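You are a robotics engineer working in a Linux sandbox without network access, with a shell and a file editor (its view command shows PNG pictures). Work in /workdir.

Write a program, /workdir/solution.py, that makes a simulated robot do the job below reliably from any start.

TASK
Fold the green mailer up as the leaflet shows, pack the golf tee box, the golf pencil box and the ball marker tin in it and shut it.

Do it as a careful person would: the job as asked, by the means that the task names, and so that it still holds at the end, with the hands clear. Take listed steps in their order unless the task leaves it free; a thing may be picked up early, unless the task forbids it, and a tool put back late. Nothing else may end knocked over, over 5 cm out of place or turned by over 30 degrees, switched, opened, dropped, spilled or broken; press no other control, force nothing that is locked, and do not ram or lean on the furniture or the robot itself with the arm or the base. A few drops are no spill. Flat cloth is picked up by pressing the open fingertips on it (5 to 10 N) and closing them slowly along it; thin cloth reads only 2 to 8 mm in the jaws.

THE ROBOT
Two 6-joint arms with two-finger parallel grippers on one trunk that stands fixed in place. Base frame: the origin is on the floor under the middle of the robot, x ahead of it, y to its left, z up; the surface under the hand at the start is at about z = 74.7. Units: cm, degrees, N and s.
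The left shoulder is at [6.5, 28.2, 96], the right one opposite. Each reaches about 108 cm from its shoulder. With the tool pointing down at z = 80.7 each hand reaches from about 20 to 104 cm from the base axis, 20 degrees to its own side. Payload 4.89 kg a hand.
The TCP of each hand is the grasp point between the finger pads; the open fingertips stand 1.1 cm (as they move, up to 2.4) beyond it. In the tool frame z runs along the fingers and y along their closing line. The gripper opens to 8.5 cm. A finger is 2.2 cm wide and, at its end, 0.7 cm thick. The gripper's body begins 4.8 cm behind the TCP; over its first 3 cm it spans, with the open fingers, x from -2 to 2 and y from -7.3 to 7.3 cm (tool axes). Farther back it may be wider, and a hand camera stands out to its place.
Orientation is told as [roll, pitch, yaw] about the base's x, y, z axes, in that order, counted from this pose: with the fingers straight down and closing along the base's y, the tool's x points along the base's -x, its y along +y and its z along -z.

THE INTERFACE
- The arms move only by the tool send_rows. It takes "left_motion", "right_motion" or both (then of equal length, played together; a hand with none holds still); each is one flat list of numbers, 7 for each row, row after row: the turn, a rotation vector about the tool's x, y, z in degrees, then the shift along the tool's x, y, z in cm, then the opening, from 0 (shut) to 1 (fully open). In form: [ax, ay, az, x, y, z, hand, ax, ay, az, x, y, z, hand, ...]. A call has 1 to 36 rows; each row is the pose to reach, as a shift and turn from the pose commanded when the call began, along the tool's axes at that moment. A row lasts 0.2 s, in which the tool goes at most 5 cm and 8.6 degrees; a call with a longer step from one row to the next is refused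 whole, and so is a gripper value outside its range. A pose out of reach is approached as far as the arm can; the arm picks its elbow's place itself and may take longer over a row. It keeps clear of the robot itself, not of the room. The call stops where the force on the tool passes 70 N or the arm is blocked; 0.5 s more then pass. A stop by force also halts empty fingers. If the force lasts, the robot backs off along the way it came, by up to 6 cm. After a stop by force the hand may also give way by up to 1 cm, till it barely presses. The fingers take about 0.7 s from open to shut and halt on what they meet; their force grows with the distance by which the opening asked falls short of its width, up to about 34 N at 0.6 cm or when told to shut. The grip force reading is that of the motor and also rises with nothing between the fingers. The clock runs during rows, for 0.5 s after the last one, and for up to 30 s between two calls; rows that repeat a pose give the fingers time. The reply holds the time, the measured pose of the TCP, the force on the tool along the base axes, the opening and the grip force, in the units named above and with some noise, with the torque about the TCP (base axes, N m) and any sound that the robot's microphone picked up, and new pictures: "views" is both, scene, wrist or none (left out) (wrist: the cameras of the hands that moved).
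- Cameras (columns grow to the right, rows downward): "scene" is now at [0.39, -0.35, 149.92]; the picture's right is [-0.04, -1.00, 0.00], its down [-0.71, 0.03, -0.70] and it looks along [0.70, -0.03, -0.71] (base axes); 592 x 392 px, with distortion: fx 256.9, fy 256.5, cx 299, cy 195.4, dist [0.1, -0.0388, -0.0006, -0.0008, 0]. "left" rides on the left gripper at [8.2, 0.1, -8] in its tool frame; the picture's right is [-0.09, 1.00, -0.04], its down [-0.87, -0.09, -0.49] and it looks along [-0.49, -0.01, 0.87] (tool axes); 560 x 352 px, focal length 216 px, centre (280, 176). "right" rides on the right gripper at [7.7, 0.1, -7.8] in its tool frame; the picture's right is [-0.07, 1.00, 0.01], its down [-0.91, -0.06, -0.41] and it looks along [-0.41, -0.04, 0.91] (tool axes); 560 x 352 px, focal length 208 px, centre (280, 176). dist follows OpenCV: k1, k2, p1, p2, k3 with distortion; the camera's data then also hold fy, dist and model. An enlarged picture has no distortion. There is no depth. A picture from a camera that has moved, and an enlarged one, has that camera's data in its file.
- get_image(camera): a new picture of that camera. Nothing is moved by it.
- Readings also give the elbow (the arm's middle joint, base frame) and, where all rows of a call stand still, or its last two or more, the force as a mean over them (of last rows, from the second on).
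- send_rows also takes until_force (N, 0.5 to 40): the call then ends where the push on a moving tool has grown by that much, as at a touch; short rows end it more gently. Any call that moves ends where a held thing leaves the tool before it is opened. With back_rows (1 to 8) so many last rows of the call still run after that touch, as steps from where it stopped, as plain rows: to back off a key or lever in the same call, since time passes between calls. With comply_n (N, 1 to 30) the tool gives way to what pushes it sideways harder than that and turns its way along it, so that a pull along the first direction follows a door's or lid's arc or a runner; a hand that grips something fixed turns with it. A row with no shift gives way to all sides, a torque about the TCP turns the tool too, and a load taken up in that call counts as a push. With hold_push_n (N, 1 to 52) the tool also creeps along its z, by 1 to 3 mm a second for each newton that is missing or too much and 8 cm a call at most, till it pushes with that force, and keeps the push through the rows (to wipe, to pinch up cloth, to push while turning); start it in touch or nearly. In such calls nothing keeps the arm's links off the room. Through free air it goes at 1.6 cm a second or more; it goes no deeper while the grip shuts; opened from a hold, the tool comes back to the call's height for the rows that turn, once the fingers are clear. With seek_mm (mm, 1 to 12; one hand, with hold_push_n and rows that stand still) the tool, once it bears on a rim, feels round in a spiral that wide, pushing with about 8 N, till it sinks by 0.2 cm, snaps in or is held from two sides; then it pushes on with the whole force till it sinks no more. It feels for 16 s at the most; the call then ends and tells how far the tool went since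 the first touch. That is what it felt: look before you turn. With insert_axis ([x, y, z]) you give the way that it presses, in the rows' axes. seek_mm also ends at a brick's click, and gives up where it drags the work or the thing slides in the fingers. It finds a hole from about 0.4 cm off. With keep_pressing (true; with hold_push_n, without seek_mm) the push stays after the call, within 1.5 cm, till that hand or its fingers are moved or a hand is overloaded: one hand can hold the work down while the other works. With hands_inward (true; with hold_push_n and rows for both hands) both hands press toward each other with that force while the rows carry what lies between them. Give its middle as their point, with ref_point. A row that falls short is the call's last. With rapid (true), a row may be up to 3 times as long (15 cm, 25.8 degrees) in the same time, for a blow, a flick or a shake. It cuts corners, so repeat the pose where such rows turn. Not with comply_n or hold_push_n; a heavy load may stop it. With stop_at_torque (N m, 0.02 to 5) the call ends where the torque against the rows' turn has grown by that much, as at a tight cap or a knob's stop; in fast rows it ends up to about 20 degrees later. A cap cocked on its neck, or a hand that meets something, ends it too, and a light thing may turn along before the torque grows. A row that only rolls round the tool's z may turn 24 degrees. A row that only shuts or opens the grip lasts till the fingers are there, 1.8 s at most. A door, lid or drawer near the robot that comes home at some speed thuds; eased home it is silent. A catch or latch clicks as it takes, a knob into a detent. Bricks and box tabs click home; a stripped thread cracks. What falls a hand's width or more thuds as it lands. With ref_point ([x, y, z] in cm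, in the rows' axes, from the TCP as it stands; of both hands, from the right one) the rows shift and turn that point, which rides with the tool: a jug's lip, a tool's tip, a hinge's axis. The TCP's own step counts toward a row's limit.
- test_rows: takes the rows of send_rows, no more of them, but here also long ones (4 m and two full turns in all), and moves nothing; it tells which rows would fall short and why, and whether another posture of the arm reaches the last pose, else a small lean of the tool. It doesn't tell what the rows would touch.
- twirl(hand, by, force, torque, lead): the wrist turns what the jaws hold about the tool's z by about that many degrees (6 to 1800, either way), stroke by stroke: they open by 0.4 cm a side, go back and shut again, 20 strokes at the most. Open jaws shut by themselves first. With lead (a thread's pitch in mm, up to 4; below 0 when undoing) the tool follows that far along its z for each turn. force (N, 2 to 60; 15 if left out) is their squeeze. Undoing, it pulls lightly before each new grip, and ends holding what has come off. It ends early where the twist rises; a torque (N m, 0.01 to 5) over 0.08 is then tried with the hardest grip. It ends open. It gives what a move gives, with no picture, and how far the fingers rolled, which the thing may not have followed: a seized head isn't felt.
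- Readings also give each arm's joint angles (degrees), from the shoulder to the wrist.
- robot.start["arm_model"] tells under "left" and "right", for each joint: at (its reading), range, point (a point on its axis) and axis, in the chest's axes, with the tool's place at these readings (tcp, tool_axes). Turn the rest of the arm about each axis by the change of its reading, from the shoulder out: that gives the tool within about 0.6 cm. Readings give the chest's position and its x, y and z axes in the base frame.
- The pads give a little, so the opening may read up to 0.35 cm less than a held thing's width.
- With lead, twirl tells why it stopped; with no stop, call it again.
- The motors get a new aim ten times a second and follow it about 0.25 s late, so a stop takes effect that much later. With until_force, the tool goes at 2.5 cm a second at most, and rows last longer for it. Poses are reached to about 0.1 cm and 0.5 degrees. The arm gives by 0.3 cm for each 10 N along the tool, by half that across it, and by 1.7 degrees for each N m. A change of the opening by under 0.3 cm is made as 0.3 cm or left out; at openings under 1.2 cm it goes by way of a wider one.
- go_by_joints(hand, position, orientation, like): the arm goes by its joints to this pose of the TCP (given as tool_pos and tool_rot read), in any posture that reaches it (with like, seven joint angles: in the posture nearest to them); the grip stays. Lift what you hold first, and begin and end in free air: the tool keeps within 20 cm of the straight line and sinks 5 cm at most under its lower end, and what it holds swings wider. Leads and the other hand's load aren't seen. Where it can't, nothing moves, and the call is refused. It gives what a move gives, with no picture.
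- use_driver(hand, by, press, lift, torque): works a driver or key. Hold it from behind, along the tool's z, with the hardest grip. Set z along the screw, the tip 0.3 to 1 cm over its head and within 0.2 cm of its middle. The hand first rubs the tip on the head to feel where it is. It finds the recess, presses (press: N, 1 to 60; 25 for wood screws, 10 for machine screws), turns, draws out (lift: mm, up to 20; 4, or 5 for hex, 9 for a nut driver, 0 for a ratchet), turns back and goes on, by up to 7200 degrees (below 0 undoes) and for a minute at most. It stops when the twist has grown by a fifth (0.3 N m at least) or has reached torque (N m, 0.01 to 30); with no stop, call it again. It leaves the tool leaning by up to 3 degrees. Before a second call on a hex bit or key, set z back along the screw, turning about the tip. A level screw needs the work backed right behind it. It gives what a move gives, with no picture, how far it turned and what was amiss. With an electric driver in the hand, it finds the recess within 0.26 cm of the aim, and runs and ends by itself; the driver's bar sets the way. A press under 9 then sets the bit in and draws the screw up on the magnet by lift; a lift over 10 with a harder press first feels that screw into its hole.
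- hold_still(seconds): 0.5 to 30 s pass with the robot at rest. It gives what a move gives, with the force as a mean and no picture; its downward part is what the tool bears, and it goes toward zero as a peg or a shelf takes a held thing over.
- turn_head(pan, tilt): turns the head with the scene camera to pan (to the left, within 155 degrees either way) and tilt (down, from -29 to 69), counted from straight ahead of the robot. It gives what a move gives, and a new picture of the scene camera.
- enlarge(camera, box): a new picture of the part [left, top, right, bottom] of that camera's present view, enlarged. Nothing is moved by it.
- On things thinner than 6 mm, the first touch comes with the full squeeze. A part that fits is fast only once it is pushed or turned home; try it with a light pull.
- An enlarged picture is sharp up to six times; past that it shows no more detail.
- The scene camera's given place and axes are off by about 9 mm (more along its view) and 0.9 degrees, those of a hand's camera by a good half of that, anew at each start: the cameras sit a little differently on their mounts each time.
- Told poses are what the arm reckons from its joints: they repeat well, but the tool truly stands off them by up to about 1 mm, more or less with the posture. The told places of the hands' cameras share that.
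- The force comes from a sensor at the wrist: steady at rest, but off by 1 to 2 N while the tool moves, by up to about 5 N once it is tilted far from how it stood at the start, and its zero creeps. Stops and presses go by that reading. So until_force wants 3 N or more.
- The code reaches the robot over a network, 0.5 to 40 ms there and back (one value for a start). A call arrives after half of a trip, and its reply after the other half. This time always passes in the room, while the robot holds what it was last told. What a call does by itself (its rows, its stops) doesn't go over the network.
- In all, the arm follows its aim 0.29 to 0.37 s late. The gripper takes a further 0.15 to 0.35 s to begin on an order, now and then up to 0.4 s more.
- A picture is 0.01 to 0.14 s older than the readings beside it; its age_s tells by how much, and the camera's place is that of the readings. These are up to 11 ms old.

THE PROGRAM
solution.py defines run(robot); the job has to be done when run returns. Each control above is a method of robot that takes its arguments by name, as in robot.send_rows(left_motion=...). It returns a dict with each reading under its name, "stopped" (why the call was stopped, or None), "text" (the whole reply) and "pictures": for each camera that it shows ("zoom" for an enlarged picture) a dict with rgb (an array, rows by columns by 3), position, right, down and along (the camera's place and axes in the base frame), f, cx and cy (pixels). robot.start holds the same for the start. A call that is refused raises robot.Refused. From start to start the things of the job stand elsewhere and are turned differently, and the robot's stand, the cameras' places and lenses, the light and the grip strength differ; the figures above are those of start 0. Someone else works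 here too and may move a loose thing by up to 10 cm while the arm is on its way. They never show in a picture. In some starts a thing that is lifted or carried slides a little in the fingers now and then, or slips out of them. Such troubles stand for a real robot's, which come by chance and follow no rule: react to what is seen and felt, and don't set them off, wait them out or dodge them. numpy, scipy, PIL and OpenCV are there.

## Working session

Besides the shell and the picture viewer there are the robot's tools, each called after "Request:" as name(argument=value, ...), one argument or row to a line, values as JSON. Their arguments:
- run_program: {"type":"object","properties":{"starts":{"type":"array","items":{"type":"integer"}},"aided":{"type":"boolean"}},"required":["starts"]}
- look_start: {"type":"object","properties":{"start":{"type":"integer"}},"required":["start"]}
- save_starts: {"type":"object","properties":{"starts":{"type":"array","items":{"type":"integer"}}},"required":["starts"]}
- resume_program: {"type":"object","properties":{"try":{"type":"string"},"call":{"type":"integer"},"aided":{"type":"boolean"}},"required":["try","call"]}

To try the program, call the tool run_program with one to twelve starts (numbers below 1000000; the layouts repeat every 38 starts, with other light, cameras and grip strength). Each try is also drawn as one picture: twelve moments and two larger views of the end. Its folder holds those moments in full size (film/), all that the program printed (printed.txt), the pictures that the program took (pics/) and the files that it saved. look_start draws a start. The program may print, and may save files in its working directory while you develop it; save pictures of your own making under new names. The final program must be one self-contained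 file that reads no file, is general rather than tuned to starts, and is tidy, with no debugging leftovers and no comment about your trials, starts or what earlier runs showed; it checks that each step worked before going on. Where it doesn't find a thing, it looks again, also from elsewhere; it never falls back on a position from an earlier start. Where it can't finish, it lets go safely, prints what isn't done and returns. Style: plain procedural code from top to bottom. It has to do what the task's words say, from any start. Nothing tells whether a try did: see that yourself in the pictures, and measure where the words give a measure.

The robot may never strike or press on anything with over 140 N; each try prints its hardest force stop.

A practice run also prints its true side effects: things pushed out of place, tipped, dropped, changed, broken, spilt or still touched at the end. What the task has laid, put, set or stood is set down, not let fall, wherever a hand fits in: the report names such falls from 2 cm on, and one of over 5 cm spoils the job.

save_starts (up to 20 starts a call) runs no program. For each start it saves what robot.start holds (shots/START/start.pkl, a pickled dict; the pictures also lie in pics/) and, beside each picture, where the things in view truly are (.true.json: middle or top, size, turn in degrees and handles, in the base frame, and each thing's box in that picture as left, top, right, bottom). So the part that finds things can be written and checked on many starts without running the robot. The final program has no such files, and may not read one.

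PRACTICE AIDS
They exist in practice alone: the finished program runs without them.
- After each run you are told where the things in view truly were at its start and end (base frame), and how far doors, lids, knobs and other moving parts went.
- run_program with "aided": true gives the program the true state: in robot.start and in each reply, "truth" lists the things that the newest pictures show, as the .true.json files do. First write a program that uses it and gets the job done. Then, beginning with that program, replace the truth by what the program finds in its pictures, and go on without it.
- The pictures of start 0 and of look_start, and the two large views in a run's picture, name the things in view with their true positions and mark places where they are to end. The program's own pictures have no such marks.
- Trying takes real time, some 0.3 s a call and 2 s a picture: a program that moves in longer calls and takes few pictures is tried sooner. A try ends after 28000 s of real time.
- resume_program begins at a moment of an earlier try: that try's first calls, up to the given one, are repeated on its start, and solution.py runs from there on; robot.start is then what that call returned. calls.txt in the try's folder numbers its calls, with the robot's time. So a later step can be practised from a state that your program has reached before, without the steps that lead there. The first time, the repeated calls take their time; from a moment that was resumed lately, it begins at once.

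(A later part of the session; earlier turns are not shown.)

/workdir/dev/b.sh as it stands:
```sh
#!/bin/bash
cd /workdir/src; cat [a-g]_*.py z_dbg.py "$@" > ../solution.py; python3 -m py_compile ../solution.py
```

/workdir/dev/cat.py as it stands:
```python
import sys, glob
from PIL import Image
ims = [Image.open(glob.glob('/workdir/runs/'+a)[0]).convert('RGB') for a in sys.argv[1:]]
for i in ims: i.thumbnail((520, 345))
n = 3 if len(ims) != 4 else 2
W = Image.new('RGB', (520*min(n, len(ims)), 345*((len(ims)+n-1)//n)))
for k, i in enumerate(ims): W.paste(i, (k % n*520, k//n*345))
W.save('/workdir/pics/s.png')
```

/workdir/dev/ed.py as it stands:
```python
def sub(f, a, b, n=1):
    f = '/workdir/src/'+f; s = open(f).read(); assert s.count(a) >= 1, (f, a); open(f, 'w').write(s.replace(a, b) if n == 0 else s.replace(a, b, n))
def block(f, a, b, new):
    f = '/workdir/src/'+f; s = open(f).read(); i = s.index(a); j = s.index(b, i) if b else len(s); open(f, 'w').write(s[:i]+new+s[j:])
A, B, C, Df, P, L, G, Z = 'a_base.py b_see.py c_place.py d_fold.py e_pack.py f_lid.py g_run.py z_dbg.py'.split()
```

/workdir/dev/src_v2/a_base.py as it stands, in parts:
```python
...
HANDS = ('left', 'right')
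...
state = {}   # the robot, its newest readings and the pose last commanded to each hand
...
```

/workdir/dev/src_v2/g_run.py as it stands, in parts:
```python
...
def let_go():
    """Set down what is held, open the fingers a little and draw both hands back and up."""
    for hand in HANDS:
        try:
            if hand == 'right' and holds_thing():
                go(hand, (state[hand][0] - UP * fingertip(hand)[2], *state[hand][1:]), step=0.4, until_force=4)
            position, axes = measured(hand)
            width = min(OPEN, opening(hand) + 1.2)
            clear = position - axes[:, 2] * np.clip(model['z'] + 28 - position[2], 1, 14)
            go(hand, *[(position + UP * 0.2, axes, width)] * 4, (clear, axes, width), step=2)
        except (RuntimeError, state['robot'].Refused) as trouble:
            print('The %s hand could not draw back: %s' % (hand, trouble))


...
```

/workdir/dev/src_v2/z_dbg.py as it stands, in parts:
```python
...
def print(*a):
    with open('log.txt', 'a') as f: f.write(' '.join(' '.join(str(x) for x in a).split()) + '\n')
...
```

View /workdir/pics/s.png

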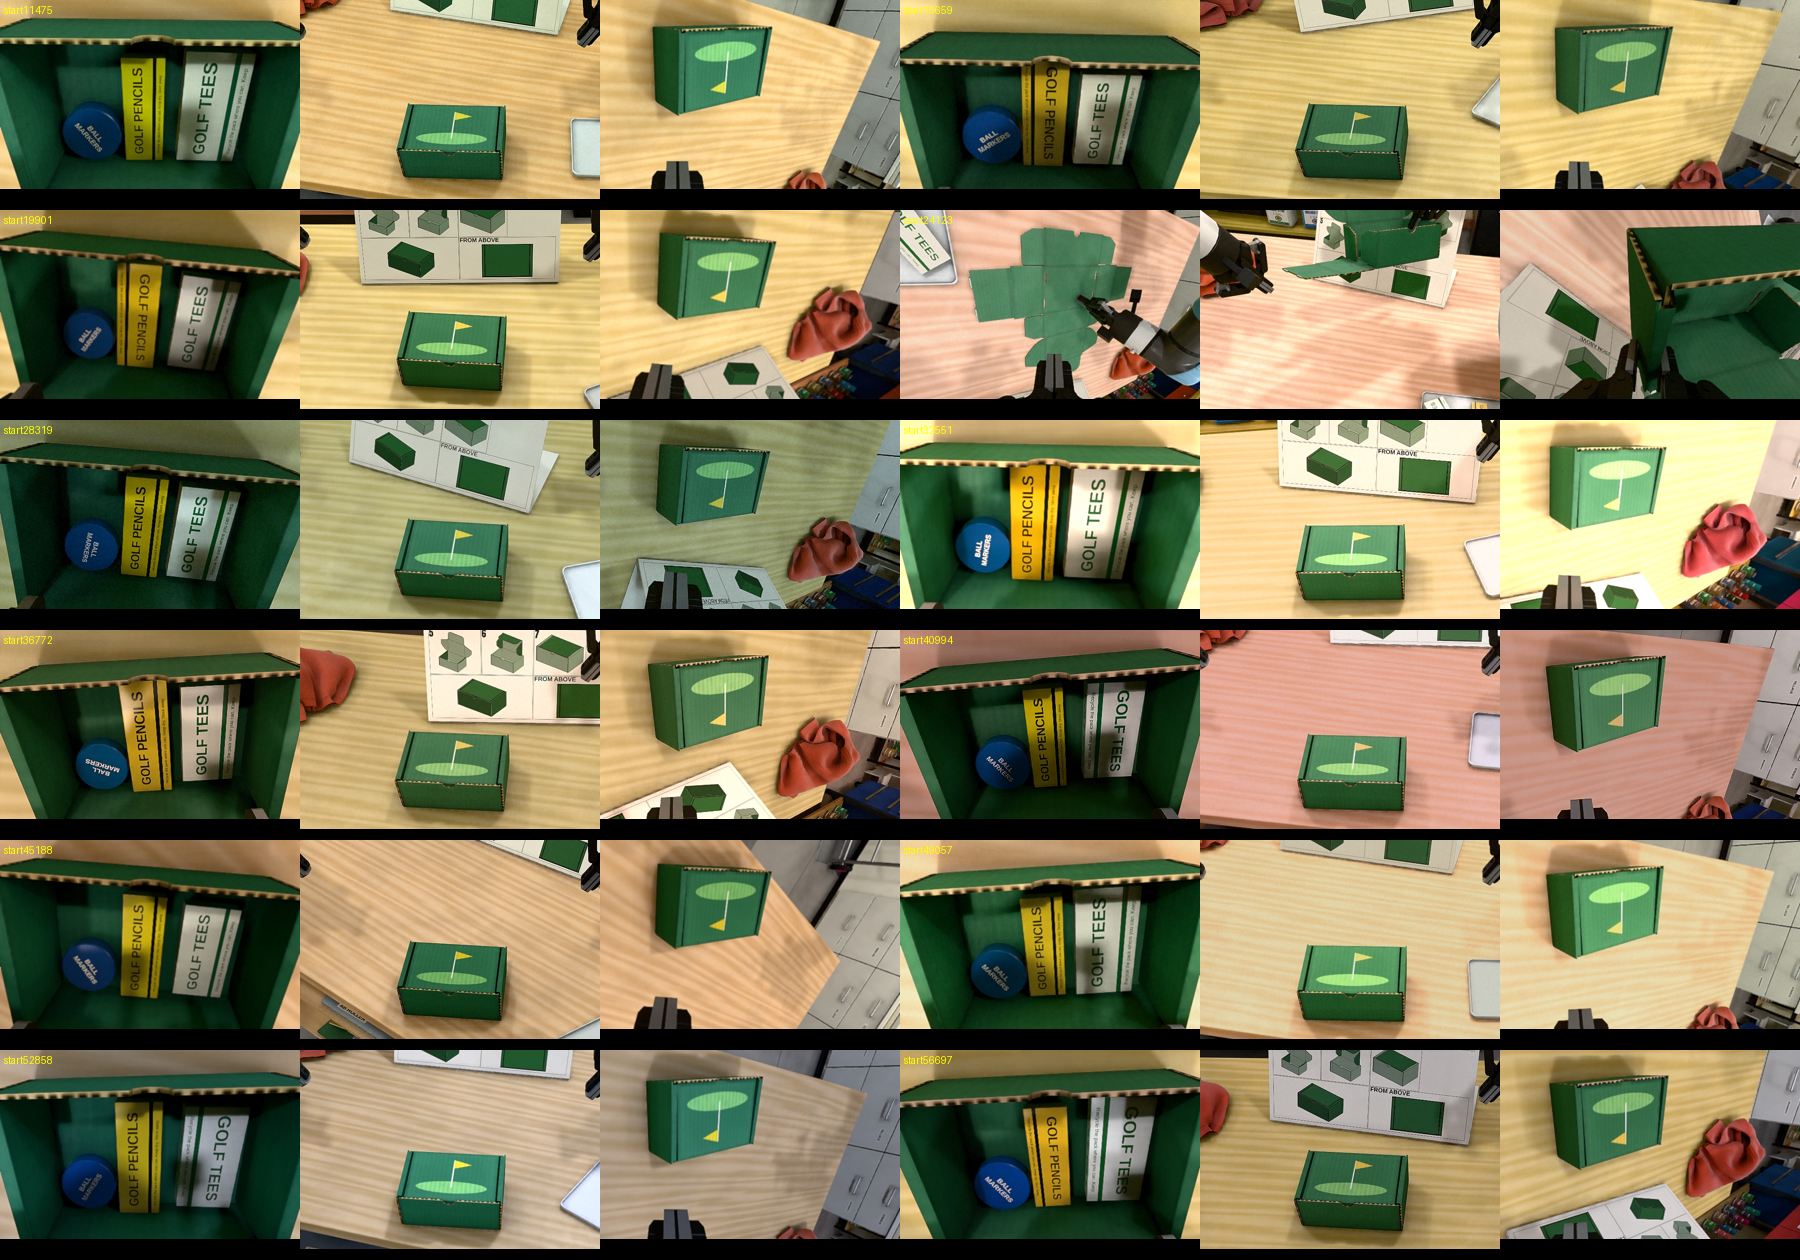

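```bash
cd /workdir && cat > dev/r10.py <<'E'
def run(robot):
    state.update(robot=robot, reading=robot.start)
    r = robot.start
    print(r['text'])
    for k in range(3):
        r = robot.hold_still(seconds=0.5)
        print(r['right_grip_width'], r['right_grasp_force'], r['right_contact_force'], r['left_grip_width'])
    for c in ('right', 'left', 'scene'):
        r = robot.get_image(camera=c)
        for t in r['truth']:
            if 'right' in t['name'] or 'wall' in t['name'] or t['name'] == 'green mailer': print(c, t['name'], t['centre'], t.get('now'), t.get('yaw'), t.get('tilt'))
E
dev/b.sh ../dev/r10.py
```

```text
(no output)
```

Request:
resume_program(
  try="064_start24123",
  call=144,
  aided=true,
)

```text
start 24123: the program ran to its end; ended at 395 s after 6 calls; force stops 0; side effects: gift front is still touched; gift right side is still touched; gift right inner is still touched; picture: runs/065_start24123/film.png
truly, at the start (base frame, cm): green mailer middle [52.2, 24.6, 74.5], turned -109.0 degrees; golf tee box middle [45.6, -9.2, 75.7], turned 25.0 degrees; green mailer inside top [52.6, 24.4, 74.6], turned -109.0 degrees; golf pencil box middle [45.0, -17.4, 75.6], turned 177.0 degrees; ball marker tin middle [44.9, -24.1, 75.5], turned 101.0 degrees; green mailer left outer wall middle [56.3, 36.4, 74.5], turned to -0.0 degrees (shut 90.0, open 0.0); green mailer back wall middle [61.0, 21.5, 74.5], turned to -0.0 degrees (shut 90.0, open 0.0); green mailer front wall middle [43.4, 27.6, 74.5], turned to 0.0 degrees (shut 90.0, open 0.0); green mailer left back ear middle [64.5, 31.9, 74.5], turned to 0.0 degrees (shut 90.0, open 0.0); green mailer left front ear middle [47.2, 38.0, 74.5], turned to -0.0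 degrees (shut 90.0, open 0.0); green mailer left wall top middle [57.6, 40.1, 74.5], turned to 0.0 degrees (shut 90.0, open 0.0); green mailer left inner wall middle [58.9, 43.8, 74.5], turned to 0.0 degrees (shut 90.0, open 0.0); gift tray middle [45.0, -17.4, 74.8], turned 176.0 degrees; green mailer right outer wall middle [48.1, 12.8, 74.5], turned to -0.0 degrees (shut 90.0, open 0.0); green mailer right back ear middle [57.2, 11.1, 74.5], turned to 0.0 degrees (shut 90.0, open 0.0); green mailer right front ear middle [39.9, 17.2, 74.5], turned to -0.0 degrees (shut 90.0, open 0.0)
truly, at the end (base frame, cm): green mailer middle [64.3, 16.8, 74.6], turned -84.0 degrees; golf tee box middle [45.6, -9.2, 75.7], turned 25.0 degrees; green mailer inside top [64.6, 16.8, 74.8], turned -84.0 degrees; golf pencil box middle [45.0, -17.4, 75.6], turned 177.0 degrees; ball marker tin middle [44.9, -24.1, 75.5], turned 101.0 degrees; green mailer right wall top middle [65.0, 8.3, 82.0], turned to 85.9 degrees (shut 90.0, open 0.0); green mailer right inner wall middle [64.9, 9.4, 78.5], turned to 80.8 degrees (shut 90.0, open 0.0); green mailer right outer wall middle [65.1, 7.9, 78.4], turned to 89.2 degrees (shut 90.0, open 0.0); green mailer right front ear middle [62.0, 8.0, 78.1], turned to 89.5 degrees (shut 90.0, open 0.0); green mailer left front ear middle [60.2, 25.0, 78.0], turned to 88.3 degrees (shut 90.0, open 0.0); green mailer front wall middle [58.6, 16.2, 78.1], turned to 90.3 degrees (shut 90.0, open 0.0); green mailer right lid wing middle [71.5, 7.1, 87.5], turned to 0.2 degrees (shut 90.0, open 0.0); green mailer back wall middle [70.1, 17.4, 78.4], turned to 86.0 degrees (shut 90.0, open 0.0); green mailer left back ear middle [66.6, 25.8, 78.3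], turned to 85.4 degrees (shut 90.0, open 0.0); green mailer left outer wall middle [62.9, 29.2, 74.6], turned to 0.5 degrees (shut 90.0, open 0.0); green mailer lid middle [70.4, 17.5, 87.5], turned to 0.8 degrees (shut 90.0, open 0.0)
truly, parts that move: green mailer left outer wall turns from 90 (shut) to 0 (open) degrees: -0 at the start, -0.5 to 5.6 on the way, 0.5 at the end; green mailer back wall turns from 90 (shut) to 0 (open) degrees: -0 at the start, -0 to 151.6 on the way, 86 at the end; green mailer front wall turns from 90 (shut) to 0 (open) degrees: 0 at the start, 0 to 141.1 on the way, 90.3 at the end; green mailer left back ear turns from 90 (shut) to 0 (open) degrees: 0 at the start, -42.3 to 145 on the way, 85.4 at the end; green mailer left front ear turns from 90 (shut) to 0 (open) degrees: -0 at the start, -12.5 to 150.2 on the way, 88.3 at the end; green mailer left wall top turns from 90 (shut) to 0 (open) degrees: 0 at the start, 0 to 2.5 on the way, 1.2 at the end; green mailer left inner wall turns from 90 (shut) to 0 (open) degrees: 0 at the start, 0 to 0 on the way, -0 at the end; green mailer right outer wall turns from 90 (shut) to 0 (open) degrees: -0 at the start, -0 to 90.3 on the way, 89.2 at the end
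```

```bash
cd /workdir && d=$(ls -d runs/*24123 | tail -1); echo $d; cut -c1-1500 $d/log.txt | head -40; ls $d/pics | tail -8
```

```text
runs/065_start24123
time: 391.9 left_tool_pos: [58.03, 21.07, 81.14] left_tool_rot: [0.5, -12.3, -83.9] left_contact_force: [-0.1, -3.4, 8.1] left_mean force: [-0.17, -3.5, 8.09] left_torque: [-0.29, -0.17, -0.15] left_grip_width: 0.32 left_grasp_force: 15.1 left_joint angles: [2.7, 24.0, 0.0, 117.0, 143.4, 77.9, -80.9] left_elbow: [23.29, 40.51, 134.8] right_tool_pos: [66.6, 8.91, 80.7] right_tool_rot: [0.5, -19.9, 5.9] right_contact_force: [-2.1, 4.2, -0.8] right_mean force: [-2.44, 4.25, -0.05] right_torque: [0.46, 0.03, -0.1] right_grip_width: 1.97 right_grasp_force: 19.5 right_joint angles: [32.9, 47.0, 0.0, 81.9, 147.0, 98.4, 25.5] right_elbow: [31.7, -24.5, 125.01] right joints allow a turn about the tool's z of: [150.0, -200.0] chest position: [-0.01, -0.01, 95.98] chest axes: [[1.0, 0.0, 0.0001], [0.0, 1.0, 0.0], [-0.0001, 0.0, 1.0]] head pan, tilt: [3.9, 50.0]
1.92 19.9 [-1.9, 3.5, -0.6] 0.32
1.89 20.0 [-2.0, 3.5, -0.5] 0.32
1.89 20.0 [-1.7, 3.5, -0.5] 0.32
right green mailer [64.3, 16.8, 74.6] None -84.0 1
right green mailer right wall top [65.0, 8.3, 82.0] 86.0 None None
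right green mailer right inner wall [64.9, 9.4, 78.5] 80.7 None None
right green mailer right back ear [68.4, 8.7, 78.4] 89.4 None None
right green mailer right outer wall [65.1, 7.9, 78.4] 89.2 None None
right green mailer right front ear [62.0, 8.0, 78.1] 89.5 None None
right green mailer front wall [58.6, 16.2, 78.1] 90.3 None None
right green mailer right lid wing [71.5, 7.1, 87.5] 0.2 None None
right green mailer back wall [70.1, 17.4, 78.4] 86.0 None None
right green mailer left outer wall [62.9, 29.2, 74.6] 0.5 None None
left green mailer [64.3, 16.8, 74.6] None -84.0 1
left green mailer right wall top [65.0, 8.3, 82.0] 86.0 None None
left green mailer right inner wall [64.9, 9.4, 78.5] 80.7 None None
left green mailer right back ear [68.4, 8.7, 78.4] 89.4 None None
left green mailer right outer wall [65.1, 7.9, 78.4] 89.2 None None
left green mailer right front ear [62.0, 8.0, 78.1] 89.5 None None
left green mailer front wall [58.6, 16.2, 78.1] 90.3 None None
left green mailer right lid wing [71.5, 7.1, 87.5] 0.2 None None
left green mailer back wall [70.1, 17.4, 78.4] 86.0 None None
left green mailer left outer wall [62.9, 29.2, 74.6] 0.5 None None
scene green mailer [64.3, 16.8, 74.6] None -84.0 1
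scene green mailer right wall top [65.0, 8.3, 82.0] 85.9 None None
scene green mailer right inner wall [64.9, 9.4, 78.5] 80.8 None None
scene green mailer right outer wall [65.1, 7.9, 78.4] 89.2 None None
scene green mailer right front ear [62.0, 8.0, 78.1] 89.5 None None
scene green mailer front wall [58.6, 16.2, 78.1] 90.3 None None
scene green mailer right lid wing [71.5, 7.1, 87.5] 0.2 None None
scene green mailer back wall [70.1, 17.4, 78.4] 86.0 None None
scene green mailer left outer wall [62.9, 29.2, 74.6] 0.5 None None
182_right.json
182_right.png
183_left.json
183_left.png
184_scene.json
184_scene.png
```

```bash
cd /workdir/dev && python3 - <<'E'
exec(open('ed.py').read())
sub(G, '''    """Set down what is held, open the fingers a little and draw both hands back and up."""
    for hand in HANDS:
''', '''    """Set down what is held, open the fingers a little and draw the hands back, last the one that holds the mailer."""
    for hand in sorted(HANDS, key=lambda hand: hand == state['pinching']):
''')
E
cd .. && dev/b.sh && grep -h "^w0" runs/05*/log.txt runs/06*/log.txt | awk '{print $3,$5}' | tr -d 'LR' | awk '{print ($1>$2?$1:$2)}' | sort -n | uniq -c | tail -12
```

```text
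      1 0.91
      7 0.92
      1 0.93
      2 0.94
      3 0.95
     12 0.96
      1 0.97
      1 1.40
```

Request:
run_program(
  starts=[24123],
  aided=true,
)

```text
start 24123: the program ran to its end; ended at 752 s after 410 calls; force stops 0; side effects: none; picture: runs/066_start24123/film.png
truly, at the start (base frame, cm): green mailer middle [52.2, 24.6, 74.5], turned -109.0 degrees; golf tee box middle [45.6, -9.2, 75.7], turned 25.0 degrees; green mailer inside top [52.6, 24.4, 74.6], turned -109.0 degrees; golf pencil box middle [45.0, -17.4, 75.6], turned 177.0 degrees; ball marker tin middle [44.9, -24.1, 75.5], turned 101.0 degrees; green mailer left outer wall middle [56.3, 36.4, 74.5], turned to -0.0 degrees (shut 90.0, open 0.0); green mailer back wall middle [61.0, 21.5, 74.5], turned to -0.0 degrees (shut 90.0, open 0.0); green mailer front wall middle [43.4, 27.6, 74.5], turned to 0.0 degrees (shut 90.0, open 0.0); green mailer left back ear middle [64.5, 31.9, 74.5], turned to 0.0 degrees (shut 90.0, open 0.0); green mailer left front ear middle [47.2, 38.0, 74.5], turned to -0.0 degrees (shut 90.0, open 0.0); green mailer left wall top middle [57.6, 40.1, 74.5], turned to 0.0 degrees (shut 90.0, open 0.0); green mailer left inner wall middle [58.9, 43.8, 74.5], turned to 0.0 degrees (shut 90.0, open 0.0); gift tray middle [45.0, -17.4, 74.8], turned 176.0 degrees; green mailer right outer wall middle [48.1, 12.8, 74.5], turned to -0.0 degrees (shut 90.0, open 0.0); green mailer right back ear middle [57.2, 11.1, 74.5], turned to 0.0 degrees (shut 90.0, open 0.0); green mailer right front ear middle [39.9, 17.2, 74.5], turned to -0.0 degrees (shut 90.0, open 0.0)
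truly, at the end (base frame, cm): green mailer middle [61.1, 12.9, 74.5], turned -90.0 degrees; golf tee box middle [45.6, -9.2, 75.7], turned 25.0 degrees; green mailer inside top [61.5, 13.0, 74.6], turned -90.0 degrees; golf pencil box middle [44.6, -17.4, 75.6], turned 177.0 degrees; ball marker tin middle [46.4, -20.9, 76.4], turned 105.0 degrees; green mailer left lid wing middle [66.8, 23.4, 87.2], turned to -0.0 degrees (shut 90.0, open 0.0); green mailer right lid wing middle [66.9, 2.5, 87.2], turned to -0.2 degrees (shut 90.0, open 0.0); green mailer tuck flap middle [66.9, 13.0, 96.0], turned to 0.6 degrees (shut 90.0, open 0.0); green mailer left wall top middle [61.1, 21.5, 81.8], turned to 93.1 degrees (shut 90.0, open 0.0); green mailer right wall top middle [61.1, 4.4, 81.8], turned to 93.6 degrees (shut 90.0, open 0.0); green mailer lid middle [66.8, 13.0, 87.3], turned to 0.4 degrees (shut 90.0, open 0.0); green mailer left outer wall middle [61.1, 21.8, 78.2], turned to 89.6 degrees (shut 90.0, open 0.0); green mailer right outer wall middle [61.1, 4.1, 78.2], turned to 89.6 degrees (shut 90.0, open 0.0); green mailer left inner wall middle [61.1, 21.1, 78.1], turned to 86.3 degrees (shut 90.0, open 0.0); green mailer left back ear middle [64.2, 21.5, 78.0], turned to 89.5 degrees (shut 90.0, open 0.0); green mailer left front ear middle [57.9, 21.5, 78.0], turned to 89.5 degrees (shut 90.0, open 0.0)
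truly, parts that move: green mailer left outer wall turns from 90 (shut) to 0 (open) degrees: -0 at the start, -0.4 to 90.3 on the way, 89.6 at the end; green mailer back wall turns from 90 (shut) to 0 (open) degrees: -0 at the start, -0 to 151.8 on the way, 89.3 at the end; green mailer front wall turns from 90 (shut) to 0 (open) degrees: 0 at the start, 0 to 141 on the way, 89.7 at the end; green mailer left back ear turns from 90 (shut) to 0 (open) degrees: 0 at the start, -43 to 145 on the way, 89.5 at the end; green mailer left front ear turns from 90 (shut) to 0 (open) degrees: -0 at the start, -12.1 to 150.7 on the way, 89.5 at the end; green mailer left wall top turns from 90 (shut) to 0 (open) degrees: 0 at the start, 0 to 98.1 on the way, 93.1 at the end; green mailer left inner wall turns from 90 (shut) to 0 (open) degrees: 0 at the start, 0 to 110.4 on the way, 86.3 at the end; green mailer right outer wall turns from 90 (shut) to 0 (open) degrees: -0 at the start, -0.1 to 90.3 on the way, 89.6 at the end
```

```bash
cd /workdir && d=$(ls -d runs/*24123 | tail -1); echo $d; sed -n '/== lock the right side 0/,/== pack ball/p' $d/log.txt | cut -c1-170; ls $d/*.pkl | grep st | tr '\n' ' ' | sed 's/runs[^ ]*\///g'
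```

```text
runs/066_start24123
== lock the right side 0 #130
pinched #133 L0.27 F0,-1,0 R0.00 F2,2,1 M0.0,0.0,-0 t0 BW=83 FW=84
nudged #136 L0.32 F-1,-1,0 R0.00 F3,6,1 M0.1,-0.1,-0 t0
roll #140 L0.27 F0,-1,0 R0.00 F3,4,1 M-0.3,-0.1,-0 t16 LOW=6 FW=78
up #143 L0.32 F0,-2,7 R0.00 F3,3,1 M0.0,0.0,1 t0 ROW=84 RWT=7 RIW=6
over #146 L0.32 F1,-1,6 R4.91 F2,-1,0 M0.0,0.0,-0 t0 RIW=27
w2.5 #147 L0.32 F-0,1,6 R2.57 F-1,-3,2 M-0.0,0.1,1 t0 RWT=99 RIW=63
w0 #148 L0.27 F2,0,7 R1.81 F-2,-2,-2 M0.4,0.2,-0 t2 RWT=81
lock the right side: the walls and ears are not between the fingers
TROUBLE #148 L0.27 F2,0,7 R1.81 F-2,-2,-2 M0.4,0.2,-0 t2 RWT=81
look #157 t404 at 64.3,16.8,-84.2 ag 0.90 err 0.14,-0.04,0.2 z0.04 FW=84 BW=83 LFE=93/89 RBE=80/86 ROW=51/50 RWT=53/54 RIW=47/48
== lock the right side 1 #157
pinched #160 L0.27 F0,-1,-0 R0.00 F2,1,1 M0.0,-0.0,0 t0 BW=84 FW=84 RIW=48
nudged #163 L0.27 F-1,-2,0 R0.00 F4,5,0 M0.1,-0.0,-1 t0 ROW=50 RWT=54 RIW=48
over #167 L0.27 F-0,-0,4 R5.16 F1,0,0 M0.0,-0.0,0 t0 RWT=62 RIW=53
w2.5 #168 L0.32 F-0,0,2 R2.35 F0,-1,2 M0.1,0.1,0 t0 RIW=77
w0 #169 L0.32 F1,1,5 R1.08 F0,-3,-1 M0.3,0.1,0 t2 RWT=69 RIW=109
>>#170 heard: click, click
slide 2.0 #170 L0.32 F-1,1,0 R0.97 F2,-6,25 M-0.1,-0.0,0 t0 RWT=80 RIW=100
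top clicks 2 #174 L0.27 F0,1,0 R0.00 F-0,-4,21 M0.0,-0.0,0 t0
look #182 t460 at 64.4,16.9,-84.3 ag 0.92 err 0.12,-0.08,0.3 z0.04 RWT=84/94 RIW=95/86
== lock the left side 0 #182
pinched #185 L0.00 F0,-1,1 R0.27 F1,1,1 M0.1,0.0,0 t0
roll #188 L0.00 F0,-0,1 R0.27 F1,1,0 M0.5,0.1,0 t11
up #191 L0.00 F-1,-0,0 R0.27 F2,-1,8 M0.1,0.1,0 t0 LOW=84 LWT=7 LIW=6
over #194 L4.97 F-1,-0,-1 R0.27 F1,-0,8 M0.1,0.1,0 t0 LWT=80 LIW=35
w2.5 #195 L2.51 F2,-3,1 R0.32 F1,1,8 M0.1,0.2,-1 t0 LWT=98 LIW=64
w0 #196 L0.97 F1,-3,-5 R0.27 F-1,1,9 M-0.0,0.3,-1 t2 LWT=70 LIW=110
>>#197 heard: click, click
slide 2.0 #197 L0.97 F-1,-8,25 R0.27 F-2,4,5 M0.1,0.3,-1 t0 LWT=81 LIW=100
top clicks 2 #201 L0.00 F0,-5,26 R0.27 F-0,2,6 M0.1,0.2,0 t0
look #209 t518 at 64.6,16.9,-84.2 ag 0.91 err 0.05,-0.10,0.2 z0.04 LWT=84/93 LIW=95/86 RWT=84/94 RIW=95/86
== move the mailer 0 #209
pinched #212 L0.00 F-0,-0,1 R0.27 F1,0,1 M0.1,0.1,0 t0
dragged #217 L0.00 F0,-1,1 R0.27 F0,0,1 M0.1,0.1,0 t0
look #223 t542 at 61.2,13.0,-89.8 ag 0.90 err 0.12,-0.11,-0.2 z0.04 LWT=84/93 LIW=95/86 RWT=84/94 RIW=95/86
scene #224 0.99 at [ 36.62 -16.67] 90 LW 5.3,5.3 err [ 0.44 0.21 -0.26] 0 true [5.1, 5.1] age 0
scene #225 0.89 at [ 22.06 -15.61] 114 LW 9.0,4.6 err [ 0.1 -0.09 0.04] 0 true [9.1, 4.9] age 0
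scene #226 0.92 at [ 30.18 -16.33] 86 LW 9.6,3.4 err [0.18 0. 0.04] 1 true [9.5, 3.5] age 0
== pack ball marker tin 0 #226
cal025.pkl it224.pkl it225.pkl it226.pkl it227.pkl it230.pkl it233.pkl it250.pkl it253.pkl it259.pkl it262.pkl it265.pkl it278.pkl it281.pkl it287.pkl it290.pkl it293.pkl it306.pkl it309.pkl it315.pkl it318.pkl it321.pkl it334.pkl it337.pkl it343.pkl it346.pkl it349.pkl it352.pkl it355.pkl it358.pkl it361.pkl it372.pkl it375.pkl it381.pkl it384.pkl it387.pkl it400.pkl it403.pkl look044.pkl look080.pkl look094.pkl look112.pkl look130.pkl look157.pkl look182.pkl look209.pkl look223.pkl look247.pkl look258.pkl look275.pkl look286.pkl look303.pkl look314.pkl look331.pkl look342.pkl look369.pkl look380.pkl look397.pkl look408.pkl rows.pkl st006.pkl st025.pkl st044.pkl st080.pkl st094.pkl st112.pkl st130.pkl st157.pkl st182.pkl st209.pkl st223.pkl st247.pkl st258.pkl st275.pkl st286.pkl st303.pkl st314.pkl st331.pkl st342.pkl st369.pkl st380.pkl st397.pkl st408.pkl 
```

```bash
cd /workdir && sed -n '/== pack ball/,$p' runs/066_start24123/log.txt | cut -c1-170 | head -70
```

```text
== pack ball marker tin 0 #226
scene #227 0.99 at [ 36.66 -16.66] 90 LW 5.3,5.3 err [ 0.4 0.2 -0.26] 0 true [5.1, 5.1] age 0
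right #230 0.99 at [ 37.01 -16.62] 90 LW 5.0,5.0 err [ 0.05 0.16 -0.26] 0 true [5.1, 5.1] age 0
right #233 0.98 at [ 36.91 -16.72] 90 LW 4.9,4.9 err [ 0.14 0.26 -0.26] 0 true [5.1, 5.1] age 0
gripped 0.90 20.1N c3.80 h270 s0.0 #236 L0.00 F0,0,1 R4.97 F0,-1,1 M0.1,-0.1,-0 t0
lifted [ 0.69 -1.7 0.4 ] [45.0, -17.4, 74.8] 0
pack the ball marker tin: the ball marker tin slipped out of the fingers
TROUBLE #239 L0.00 F-0,-0,1 R3.81 F1,-2,1 M0.1,-0.1,-0 t0
look #247 t572 at 61.2,13.0,-89.8 ag 0.90 err 0.11,-0.11,-0.2 z0.04 LWT=84/93 LIW=95/86 RWT=84/94 RIW=95/86
right #250 0.33 at [ 5.45 -9.44] 90 LW 4.5,4.5 err [28.21 -5.19 2.34] 0 true [5.1, 5.1] age 0 tilt 28
right #250 0.33 at [ 5.47 -9.58] 90 LW 4.5,4.5 err [28.19 -5.05 0.64] 0 true [5.1, 5.1] age 0 tilt 28
right #253 0.33 at [ 3.55 -9.51] 90 LW 4.6,4.6 err [30.11 -5.13 2.34] 0 true [5.1, 5.1] age 0 tilt 28
right #253 0.33 at [ 4.55 -9.58] 90 LW 4.6,4.6 err [29.11 -5.06 0.64] 0 true [5.1, 5.1] age 0 tilt 28
look #258 t582 at 61.2,13.0,-89.8 ag 0.90 err 0.13,-0.12,-0.2 z0.04 LWT=84/93 LIW=95/86 RWT=84/94 RIW=95/86
== pack ball marker tin 1 #258
scene #259 0.91 at [ 33.6 -14.38] 90 LW 4.8,4.8 err [ 0.06 -0.29 2.14] 0 true [5.1, 5.1] age 0 tilt 28
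right #262 0.99 at [ 33.25 -14.82] 90 LW 5.3,5.3 err [0.42 0.16 2.14] 0 true [5.1, 5.1] age 0 tilt 28
right #265 0.92 at [ 32.49 -15.14] 90 LW 5.5,5.5 err [1.18 0.48 2.14] 0 true [5.1, 5.1] age 0 tilt 28
pack the ball marker tin: the fingers did not get down beside the ball marker tin
TROUBLE #267 L0.00 F0,-0,1 R6.72 F2,1,2 M0.1,-0.1,-0 t0
look #275 t603 at 61.2,13.0,-89.8 ag 0.90 err 0.12,-0.12,-0.2 z0.04 LWT=84/93 LIW=95/86 RWT=84/94 RIW=95/86
right #278 0.33 at [ 6.15 -9.45] 90 LW 4.5,4.5 err [27.61 -5.31 2.34] 0 true [5.1, 5.1] age 0 tilt 27
right #278 0.33 at [ 3.53 -9.72] 90 LW 4.5,4.5 err [30.23 -5.04 0.64] 0 true [5.1, 5.1] age 0 tilt 27
right #281 0.32 at [ 5. -9.45] 90 LW 4.6,4.6 err [28.76 -5.32 2.34] 0 true [5.1, 5.1] age 0 tilt 27
right #281 0.32 at [ 3.38 -9.65] 90 LW 4.6,4.6 err [30.38 -5.11 0.64] 0 true [5.1, 5.1] age 0 tilt 27
look #286 t612 at 61.2,13.0,-89.8 ag 0.90 err 0.11,-0.12,-0.2 z0.04 LWT=84/93 LIW=95/86 RWT=84/94 RIW=95/86
== pack ball marker tin 2 #286
scene #287 0.92 at [ 33.65 -14.54] 90 LW 4.8,4.8 err [ 0.1 -0.22 2.14] 0 true [5.1, 5.1] age 0 tilt 27
right #290 0.99 at [ 33.3 -14.99] 90 LW 5.3,5.3 err [0.46 0.22 2.14] 0 true [5.1, 5.1] age 0 tilt 27
right #293 0.91 at [ 32.56 -15.22] 90 LW 5.5,5.5 err [1.19 0.46 2.14] 0 true [5.1, 5.1] age 0 tilt 27
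pack the ball marker tin: the fingers did not get down beside the ball marker tin
TROUBLE #295 L0.00 F-0,-1,1 R6.67 F1,1,1 M0.1,-0.1,-0 t0
look #303 t633 at 61.2,13.0,-89.8 ag 0.90 err 0.12,-0.12,-0.2 z0.04 LWT=84/93 LIW=95/86 RWT=84/94 RIW=95/86
right #306 0.33 at [ 5.8 -9.45] 90 LW 4.5,4.5 err [28.07 -5.49 2.24] 0 true [5.1, 5.1] age 0 tilt 26
right #306 0.33 at [ 4.37 -9.65] 90 LW 4.5,4.5 err [29.5 -5.29 0.54] 0 true [5.1, 5.1] age 0 tilt 26
right #309 0.33 at [ 3.06 -9.51] 90 LW 4.5,4.5 err [30.81 -5.43 2.24] 0 true [5.1, 5.1] age 0 tilt 26
right #309 0.33 at [ 2.66 -9.64] 90 LW 4.5,4.5 err [31.21 -5.29 0.54] 0 true [5.1, 5.1] age 0 tilt 26
look #314 t643 at 61.2,13.0,-89.8 ag 0.90 err 0.12,-0.11,-0.2 z0.04 LWT=84/93 LIW=95/86 RWT=84/94 RIW=95/86
== pack ball marker tin 3 #314
scene #315 0.92 at [ 33.83 -14.66] 90 LW 4.8,4.8 err [ 0.04 -0.26 2.04] 0 true [5.1, 5.1] age 0 tilt 26
right #318 0.99 at [ 33.48 -15.04] 90 LW 5.3,5.3 err [0.4 0.12 2.04] 0 true [5.1, 5.1] age 0 tilt 26
right #321 0.95 at [ 32.49 -15.04] 90 LW 5.5,5.5 err [1.39 0.12 2.04] 0 true [5.1, 5.1] age 0 tilt 26
pack the ball marker tin: the fingers did not get down beside the ball marker tin
TROUBLE #323 L0.00 F-0,-0,1 R6.72 F1,1,2 M0.1,-0.1,-0 t0
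look #331 t663 at 61.2,13.0,-89.8 ag 0.90 err 0.13,-0.12,-0.2 z0.04 LWT=84/93 LIW=95/86 RWT=84/94 RIW=95/86
right #334 0.33 at [ 4.67 -9.51] 90 LW 4.5,4.5 err [29.19 -5.44 2.24] 0 true [5.1, 5.1] age 0 tilt 25
right #334 0.33 at [ 3.17 -9.72] 90 LW 4.5,4.5 err [30.69 -5.24 0.54] 0 true [5.1, 5.1] age 0 tilt 25
right #337 0.33 at [ 3.68 -9.51] 90 LW 4.5,4.5 err [30.18 -5.45 2.24] 0 true [5.1, 5.1] age 0 tilt 25
right #337 0.33 at [ 3.2 -9.65] 90 LW 4.5,4.5 err [30.66 -5.31 0.54] 0 true [5.1, 5.1] age 0 tilt 25
look #342 t673 at 61.2,13.0,-89.8 ag 0.90 err 0.13,-0.11,-0.2 z0.04 LWT=84/93 LIW=95/86 RWT=84/94 RIW=95/86
== pack ball marker tin 4 #342
scene #343 0.92 at [ 33.8 -14.72] 90 LW 4.8,4.8 err [ 0.07 -0.23 2.04] 0 true [5.1, 5.1] age 0 tilt 25
right #346 0.99 at [ 33.52 -15.09] 90 LW 5.2,5.2 err [0.36 0.14 2.04] 0 true [5.1, 5.1] age 0 tilt 25
right #349 0.94 at [ 32.44 -15.02] 90 LW 5.5,5.5 err [1.43 0.07 2.04] 0 true [5.1, 5.1] age 0 tilt 25
right #352 0.92 at [ 33.82 -14.43] 90 LW 5.1,5.1 err [ 0.05 -0.52 2.04] 0 true [5.1, 5.1] age 0 tilt 25
right #355 0.94 at [ 32.42 -15.14] 90 LW 5.5,5.5 err [1.45 0.19 2.04] 0 true [5.1, 5.1] age 0 tilt 25
right #358 0.95 at [ 33.82 -14.62] 90 LW 5.1,5.1 err [ 0.05 -0.33 2.04] 0 true [5.1, 5.1] age 0 tilt 25
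right #361 0.94 at [ 32.35 -15.1 ] 90 LW 5.5,5.5 err [1.52 0.15 2.04] 0 true [5.1, 5.1] age 0 tilt 25
pack the ball marker tin: the ball marker tin is no longer there
TROUBLE #361 L0.00 F0,-0,1 R8.53 F1,1,2 M0.1,-0.1,-0 t0
look #369 t708 at 61.2,13.0,-89.8 ag 0.90 err 0.11,-0.12,-0.2 z0.04 LWT=84/93 LIW=95/86 RWT=84/94 RIW=95/86
right #372 0.33 at [ 4.47 -9.51] 90 LW 4.5,4.5 err [29.38 -5.44 2.24] 0 true [5.1, 5.1] age 0 tilt 25
right #372 0.33 at [ 5.77 -9.59] 90 LW 4.5,4.5 err [28.08 -5.37 0.54] 0 true [5.1, 5.1] age 0 tilt 25
right #375 0.33 at [ 4.67 -9.44] 90 LW 4.5,4.5 err [29.18 -5.51 2.24] 0 true [5.1, 5.1] age 0 tilt 25
right #375 0.33 at [ 4.2 -9.58] 90 LW 4.5,4.5 err [29.65 -5.37 0.54] 0 true [5.1, 5.1] age 0 tilt 25
look #380 t718 at 61.2,13.0,-89.8 ag 0.90 err 0.12,-0.12,-0.2 z0.04 LWT=84/93 LIW=95/86 RWT=84/94 RIW=95/86
== pack ball marker tin 5 #380
scene #381 0.92 at [ 33.81 -14.68] 90 LW 4.9,4.9 err [ 0.04 -0.29 2.04] 0 true [5.1, 5.1] age 0 tilt 25
right #384 0.99 at [ 33.45 -15.12] 90 LW 5.3,5.3 err [0.4 0.16 2.04] 0 true [5.1, 5.1] age 0 tilt 25
right #387 0.94 at [ 32.47 -15.05] 90 LW 5.5,5.5 err [1.39 0.09 2.04] 0 true [5.1, 5.1] age 0 tilt 25
```

```bash
cd /workdir && python3 dev/cat.py 066_start24123/it259.jpg 066_start24123/it262.jpg 066_start24123/it265.jpg 066_start24123/it352.jpg; sed -n 1,140p src/b_see.py
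```

```text
# ---------------------------------------------------------------- the mailer's shape

def mirrored(half):
    return half + [(-u, v) for u, v in half[::-1]]


def make_panels():
    """Each panel of the flat blank: its parent, a point on its crease, its folding axis, its outline."""
    panels = {
        'base': (None, (0, 0), (0, 0), mirrored([(8.83, -5.65), (8.83, 5.65)])),
        'front wall': ('base', (0, -5.65), (-1, 0), mirrored([(8.5, -12.92), (8.5, -5.65)])),
        'back wall': ('base', (0, 5.65), (1, 0), mirrored([(8.5, 5.65), (8.5, 12.93)])),
        'lid': ('back wall', (0, 12.93), (1, 0), mirrored([(7.7, 12.93), (7.7, 23.9)])),
        'tuck': ('lid', (0, 23.9), (1, 0), mirrored([(7.17, 23.9), (7.17, 28.4), (6.5, 29.9), (5.1, 30.45)]))}
    ear = [(8.5, 6.03), (13.1, 6.03), (13.5, 6.43), (13.5, 11.15), (11.05, 12.5), (8.5, 12.68)]
    wing = [(7.7, 13.15), (8.65, 13.27), (9.7, 13.62), (10.8, 14.3), (11.95, 15.25), (13.3, 16.85),
            (13.86, 17.9), (13.86, 21.0), (7.7, 23.25)]
    for hand, sign in SIDE.items():
        for name, parent, outline in (
                ('front ear', 'front wall', [(u, -v) for u, v in ear]),
                ('back ear', 'back wall', ear),
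                ('outer wall', 'base', [(8.83, -5.73), (16.13, -5.73), (16.13, 5.73), (8.83, 5.73)]),
                ('wall top', hand + ' outer wall', [(16.13, -5.3), (16.81, -5.3), (16.81, 5.3), (16.13, 5.3)]),
                ('inner wall', hand + ' wall top', [(16.81, -5.3), (23.7, -4.98), (23.7, 4.98), (16.81, 5.3)]),
                ('wing', 'lid', wing)):
            outline = [(sign * u, v) for u, v in outline]
            panels[hand + ' ' + name] = (parent, outline[0], (0, -sign), outline)
    return panels


PANELS = make_panels()


def make_mesh():
    """Per panel the corners of both faces and the border lines; and the cut edges in short pieces."""
    corners, borders, pieces, facing, owner = [], [], [], [], []
    for index, (name, (_, _, _, outline)) in enumerate(PANELS.items()):
        outline = np.array(outline)
        creases = [p for other, p in PANELS.items() if p[0] and name in (other, p[0])]
        lines = []
        for a, b in zip(outline, np.roll(outline, -1, 0)):
            normal = np.array([b[1] - a[1], a[0] - b[0]]) / np.linalg.norm(b - a)
            normal *= np.sign(normal @ (a - outline.mean(0)))
            lines.append([*normal, -normal @ a])
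            if any(abs(normal @ axis) + abs(normal @ (a - crease)) < 0.01 for _, crease, axis, _ in creases):
                continue
            cuts = np.linspace(a, b, int(np.linalg.norm(b - a) / 1.5) + 2)
            for p, q in zip(cuts, cuts[1:]):
                pieces.append([[*p, 0], [*q, 0], [*q, CARD], [*p, CARD]])
                facing.append([*normal, 0])
                owner.append(index)
        corners.append([[*p, z] for p in np.resize(outline, (9, 2)) for z in (0, CARD)])
        borders.append(np.resize(lines, (9, 3)))
    return [np.array(part) for part in (corners, borders, pieces, facing, owner)]


CORNERS, BORDERS, PIECES, FACING, OWNER = make_mesh()


def panel_frames(place):
    """Turns and shifts that carry the flat panels to where they stand in the base frame."""
    frames = {None: (turn_z(place['yaw']), to_base([0, 0, 0], place))}
    for name, (parent, crease, axis, _) in PANELS.items():
        fold = turn(np.array([*axis, 0]) * place.get(name, 0))
        hinge = np.array([*crease, CARD / 2])
        axes, shift = frames[parent]
        frames[name] = axes @ fold, axes @ (hinge - fold @ hinge) + shift
    return [np.array([frames[name][part] for name in PANELS]) for part in (0, 1)]


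# ---------------------------------------------------------------- cameras

def mounting(camera):
    return [(camera, index) for index in range(6)]


def eye(view, place=model):
    """Position and axes (right, down, along) of a picture's camera, less its mounting error."""
    axes = np.column_stack([view['right'], view['down'], view['along']])
    error = [place.get(key, 0) for key in mounting(view['camera'])]
    return view['position'] + axes @ error[:3], axes @ turn(error[3:])


def project(view, points, place=model):
    position, axes = eye(view, place)
    local = (points - position) @ axes
    flat = local[..., :2] / np.maximum(local[..., 2:], 0.5)
    if view.get('dist') is not None:
        square = np.minimum((flat ** 2).sum(-1, keepdims=True), 3)
        flat = flat * (1 + view['dist'][0] * square + view['dist'][1] * square ** 2)
    return flat * [view['f'], view.get('fy', view['f'])] + [view['cx'], view['cy']]


def resample(view, image, points):
    """The image's values at a grid of points in the base frame; zero outside the picture."""
    return cv2.remap(image, project(view, points).astype(np.float32), None, cv2.INTER_LINEAR)


def as_view(camera, picture):
    """Add 'green' (1 on the card, -1 elsewhere) and 'known' (0 where the robot may hide it)."""
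    red, green, blue = cv2.split(cv2.GaussianBlur(picture['rgb'].astype(np.float32), (0, 0), 0.7))
    tint = (green - red) / (green + red + 20)
    level = np.clip((tint - state.get(camera + ' tint', 0.075)) / 0.06, -1, 1)
    known = (blue < 1.08 * green) | (red > green)
    known &= (np.maximum(red, green) > 70) | (level > 0.99) | (red > 1.5 * blue + 10)
    known = known.astype(np.float32)
    return dict(picture, camera=camera, tint=tint, green=level * known, known=known)


def learn_colours(view):
    """Set the camera's limit between card and table from a view in which the mailer is placed."""
    card = draw(view, model, view['green'].shape[::-1]) > 0
    known = view['known'] > 0
    if min((card & known).sum(), (~card & known).sum()) > 500:
        inside, outside = (np.median(view['tint'][part & known]) for part in (card, ~card))
        state[view['camera'] + ' tint'] = np.clip(0.6 * inside + 0.4 * outside, 0.02, 0.17)


def take_picture(camera):
    return as_view(camera, state['robot'].get_image(camera=camera)['pictures'][camera])


def zoom(camera, points, margin=0.12):
    """An enlarged picture round these points, or the whole picture if they are out of view."""
    view = dict(state['lens'][camera])
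    if camera in HANDS:
        (position, axes), (position_then, axes_then) = measured(camera), view['hand']
        change = axes @ axes_then.T
        view.update({key: change @ view[key] for key in ('right', 'down', 'along')},
                    position=position + change @ (view['position'] - position_then))
    pixels = project(view, np.reshape(points, (-1, 3)))
    pad = margin * np.ptp(pixels, axis=0).max()
    box = np.clip([pixels.min(0) - pad, pixels.max(0) + pad], 0, view['rgb'].shape[1::-1])
    if (box[1] - box[0]).min() < 20:
        return take_picture(camera)
    reply = state['robot'].enlarge(camera=camera, box=[int(value) for value in box.ravel()])
    return as_view(camera, reply['pictures']['zoom'])
```

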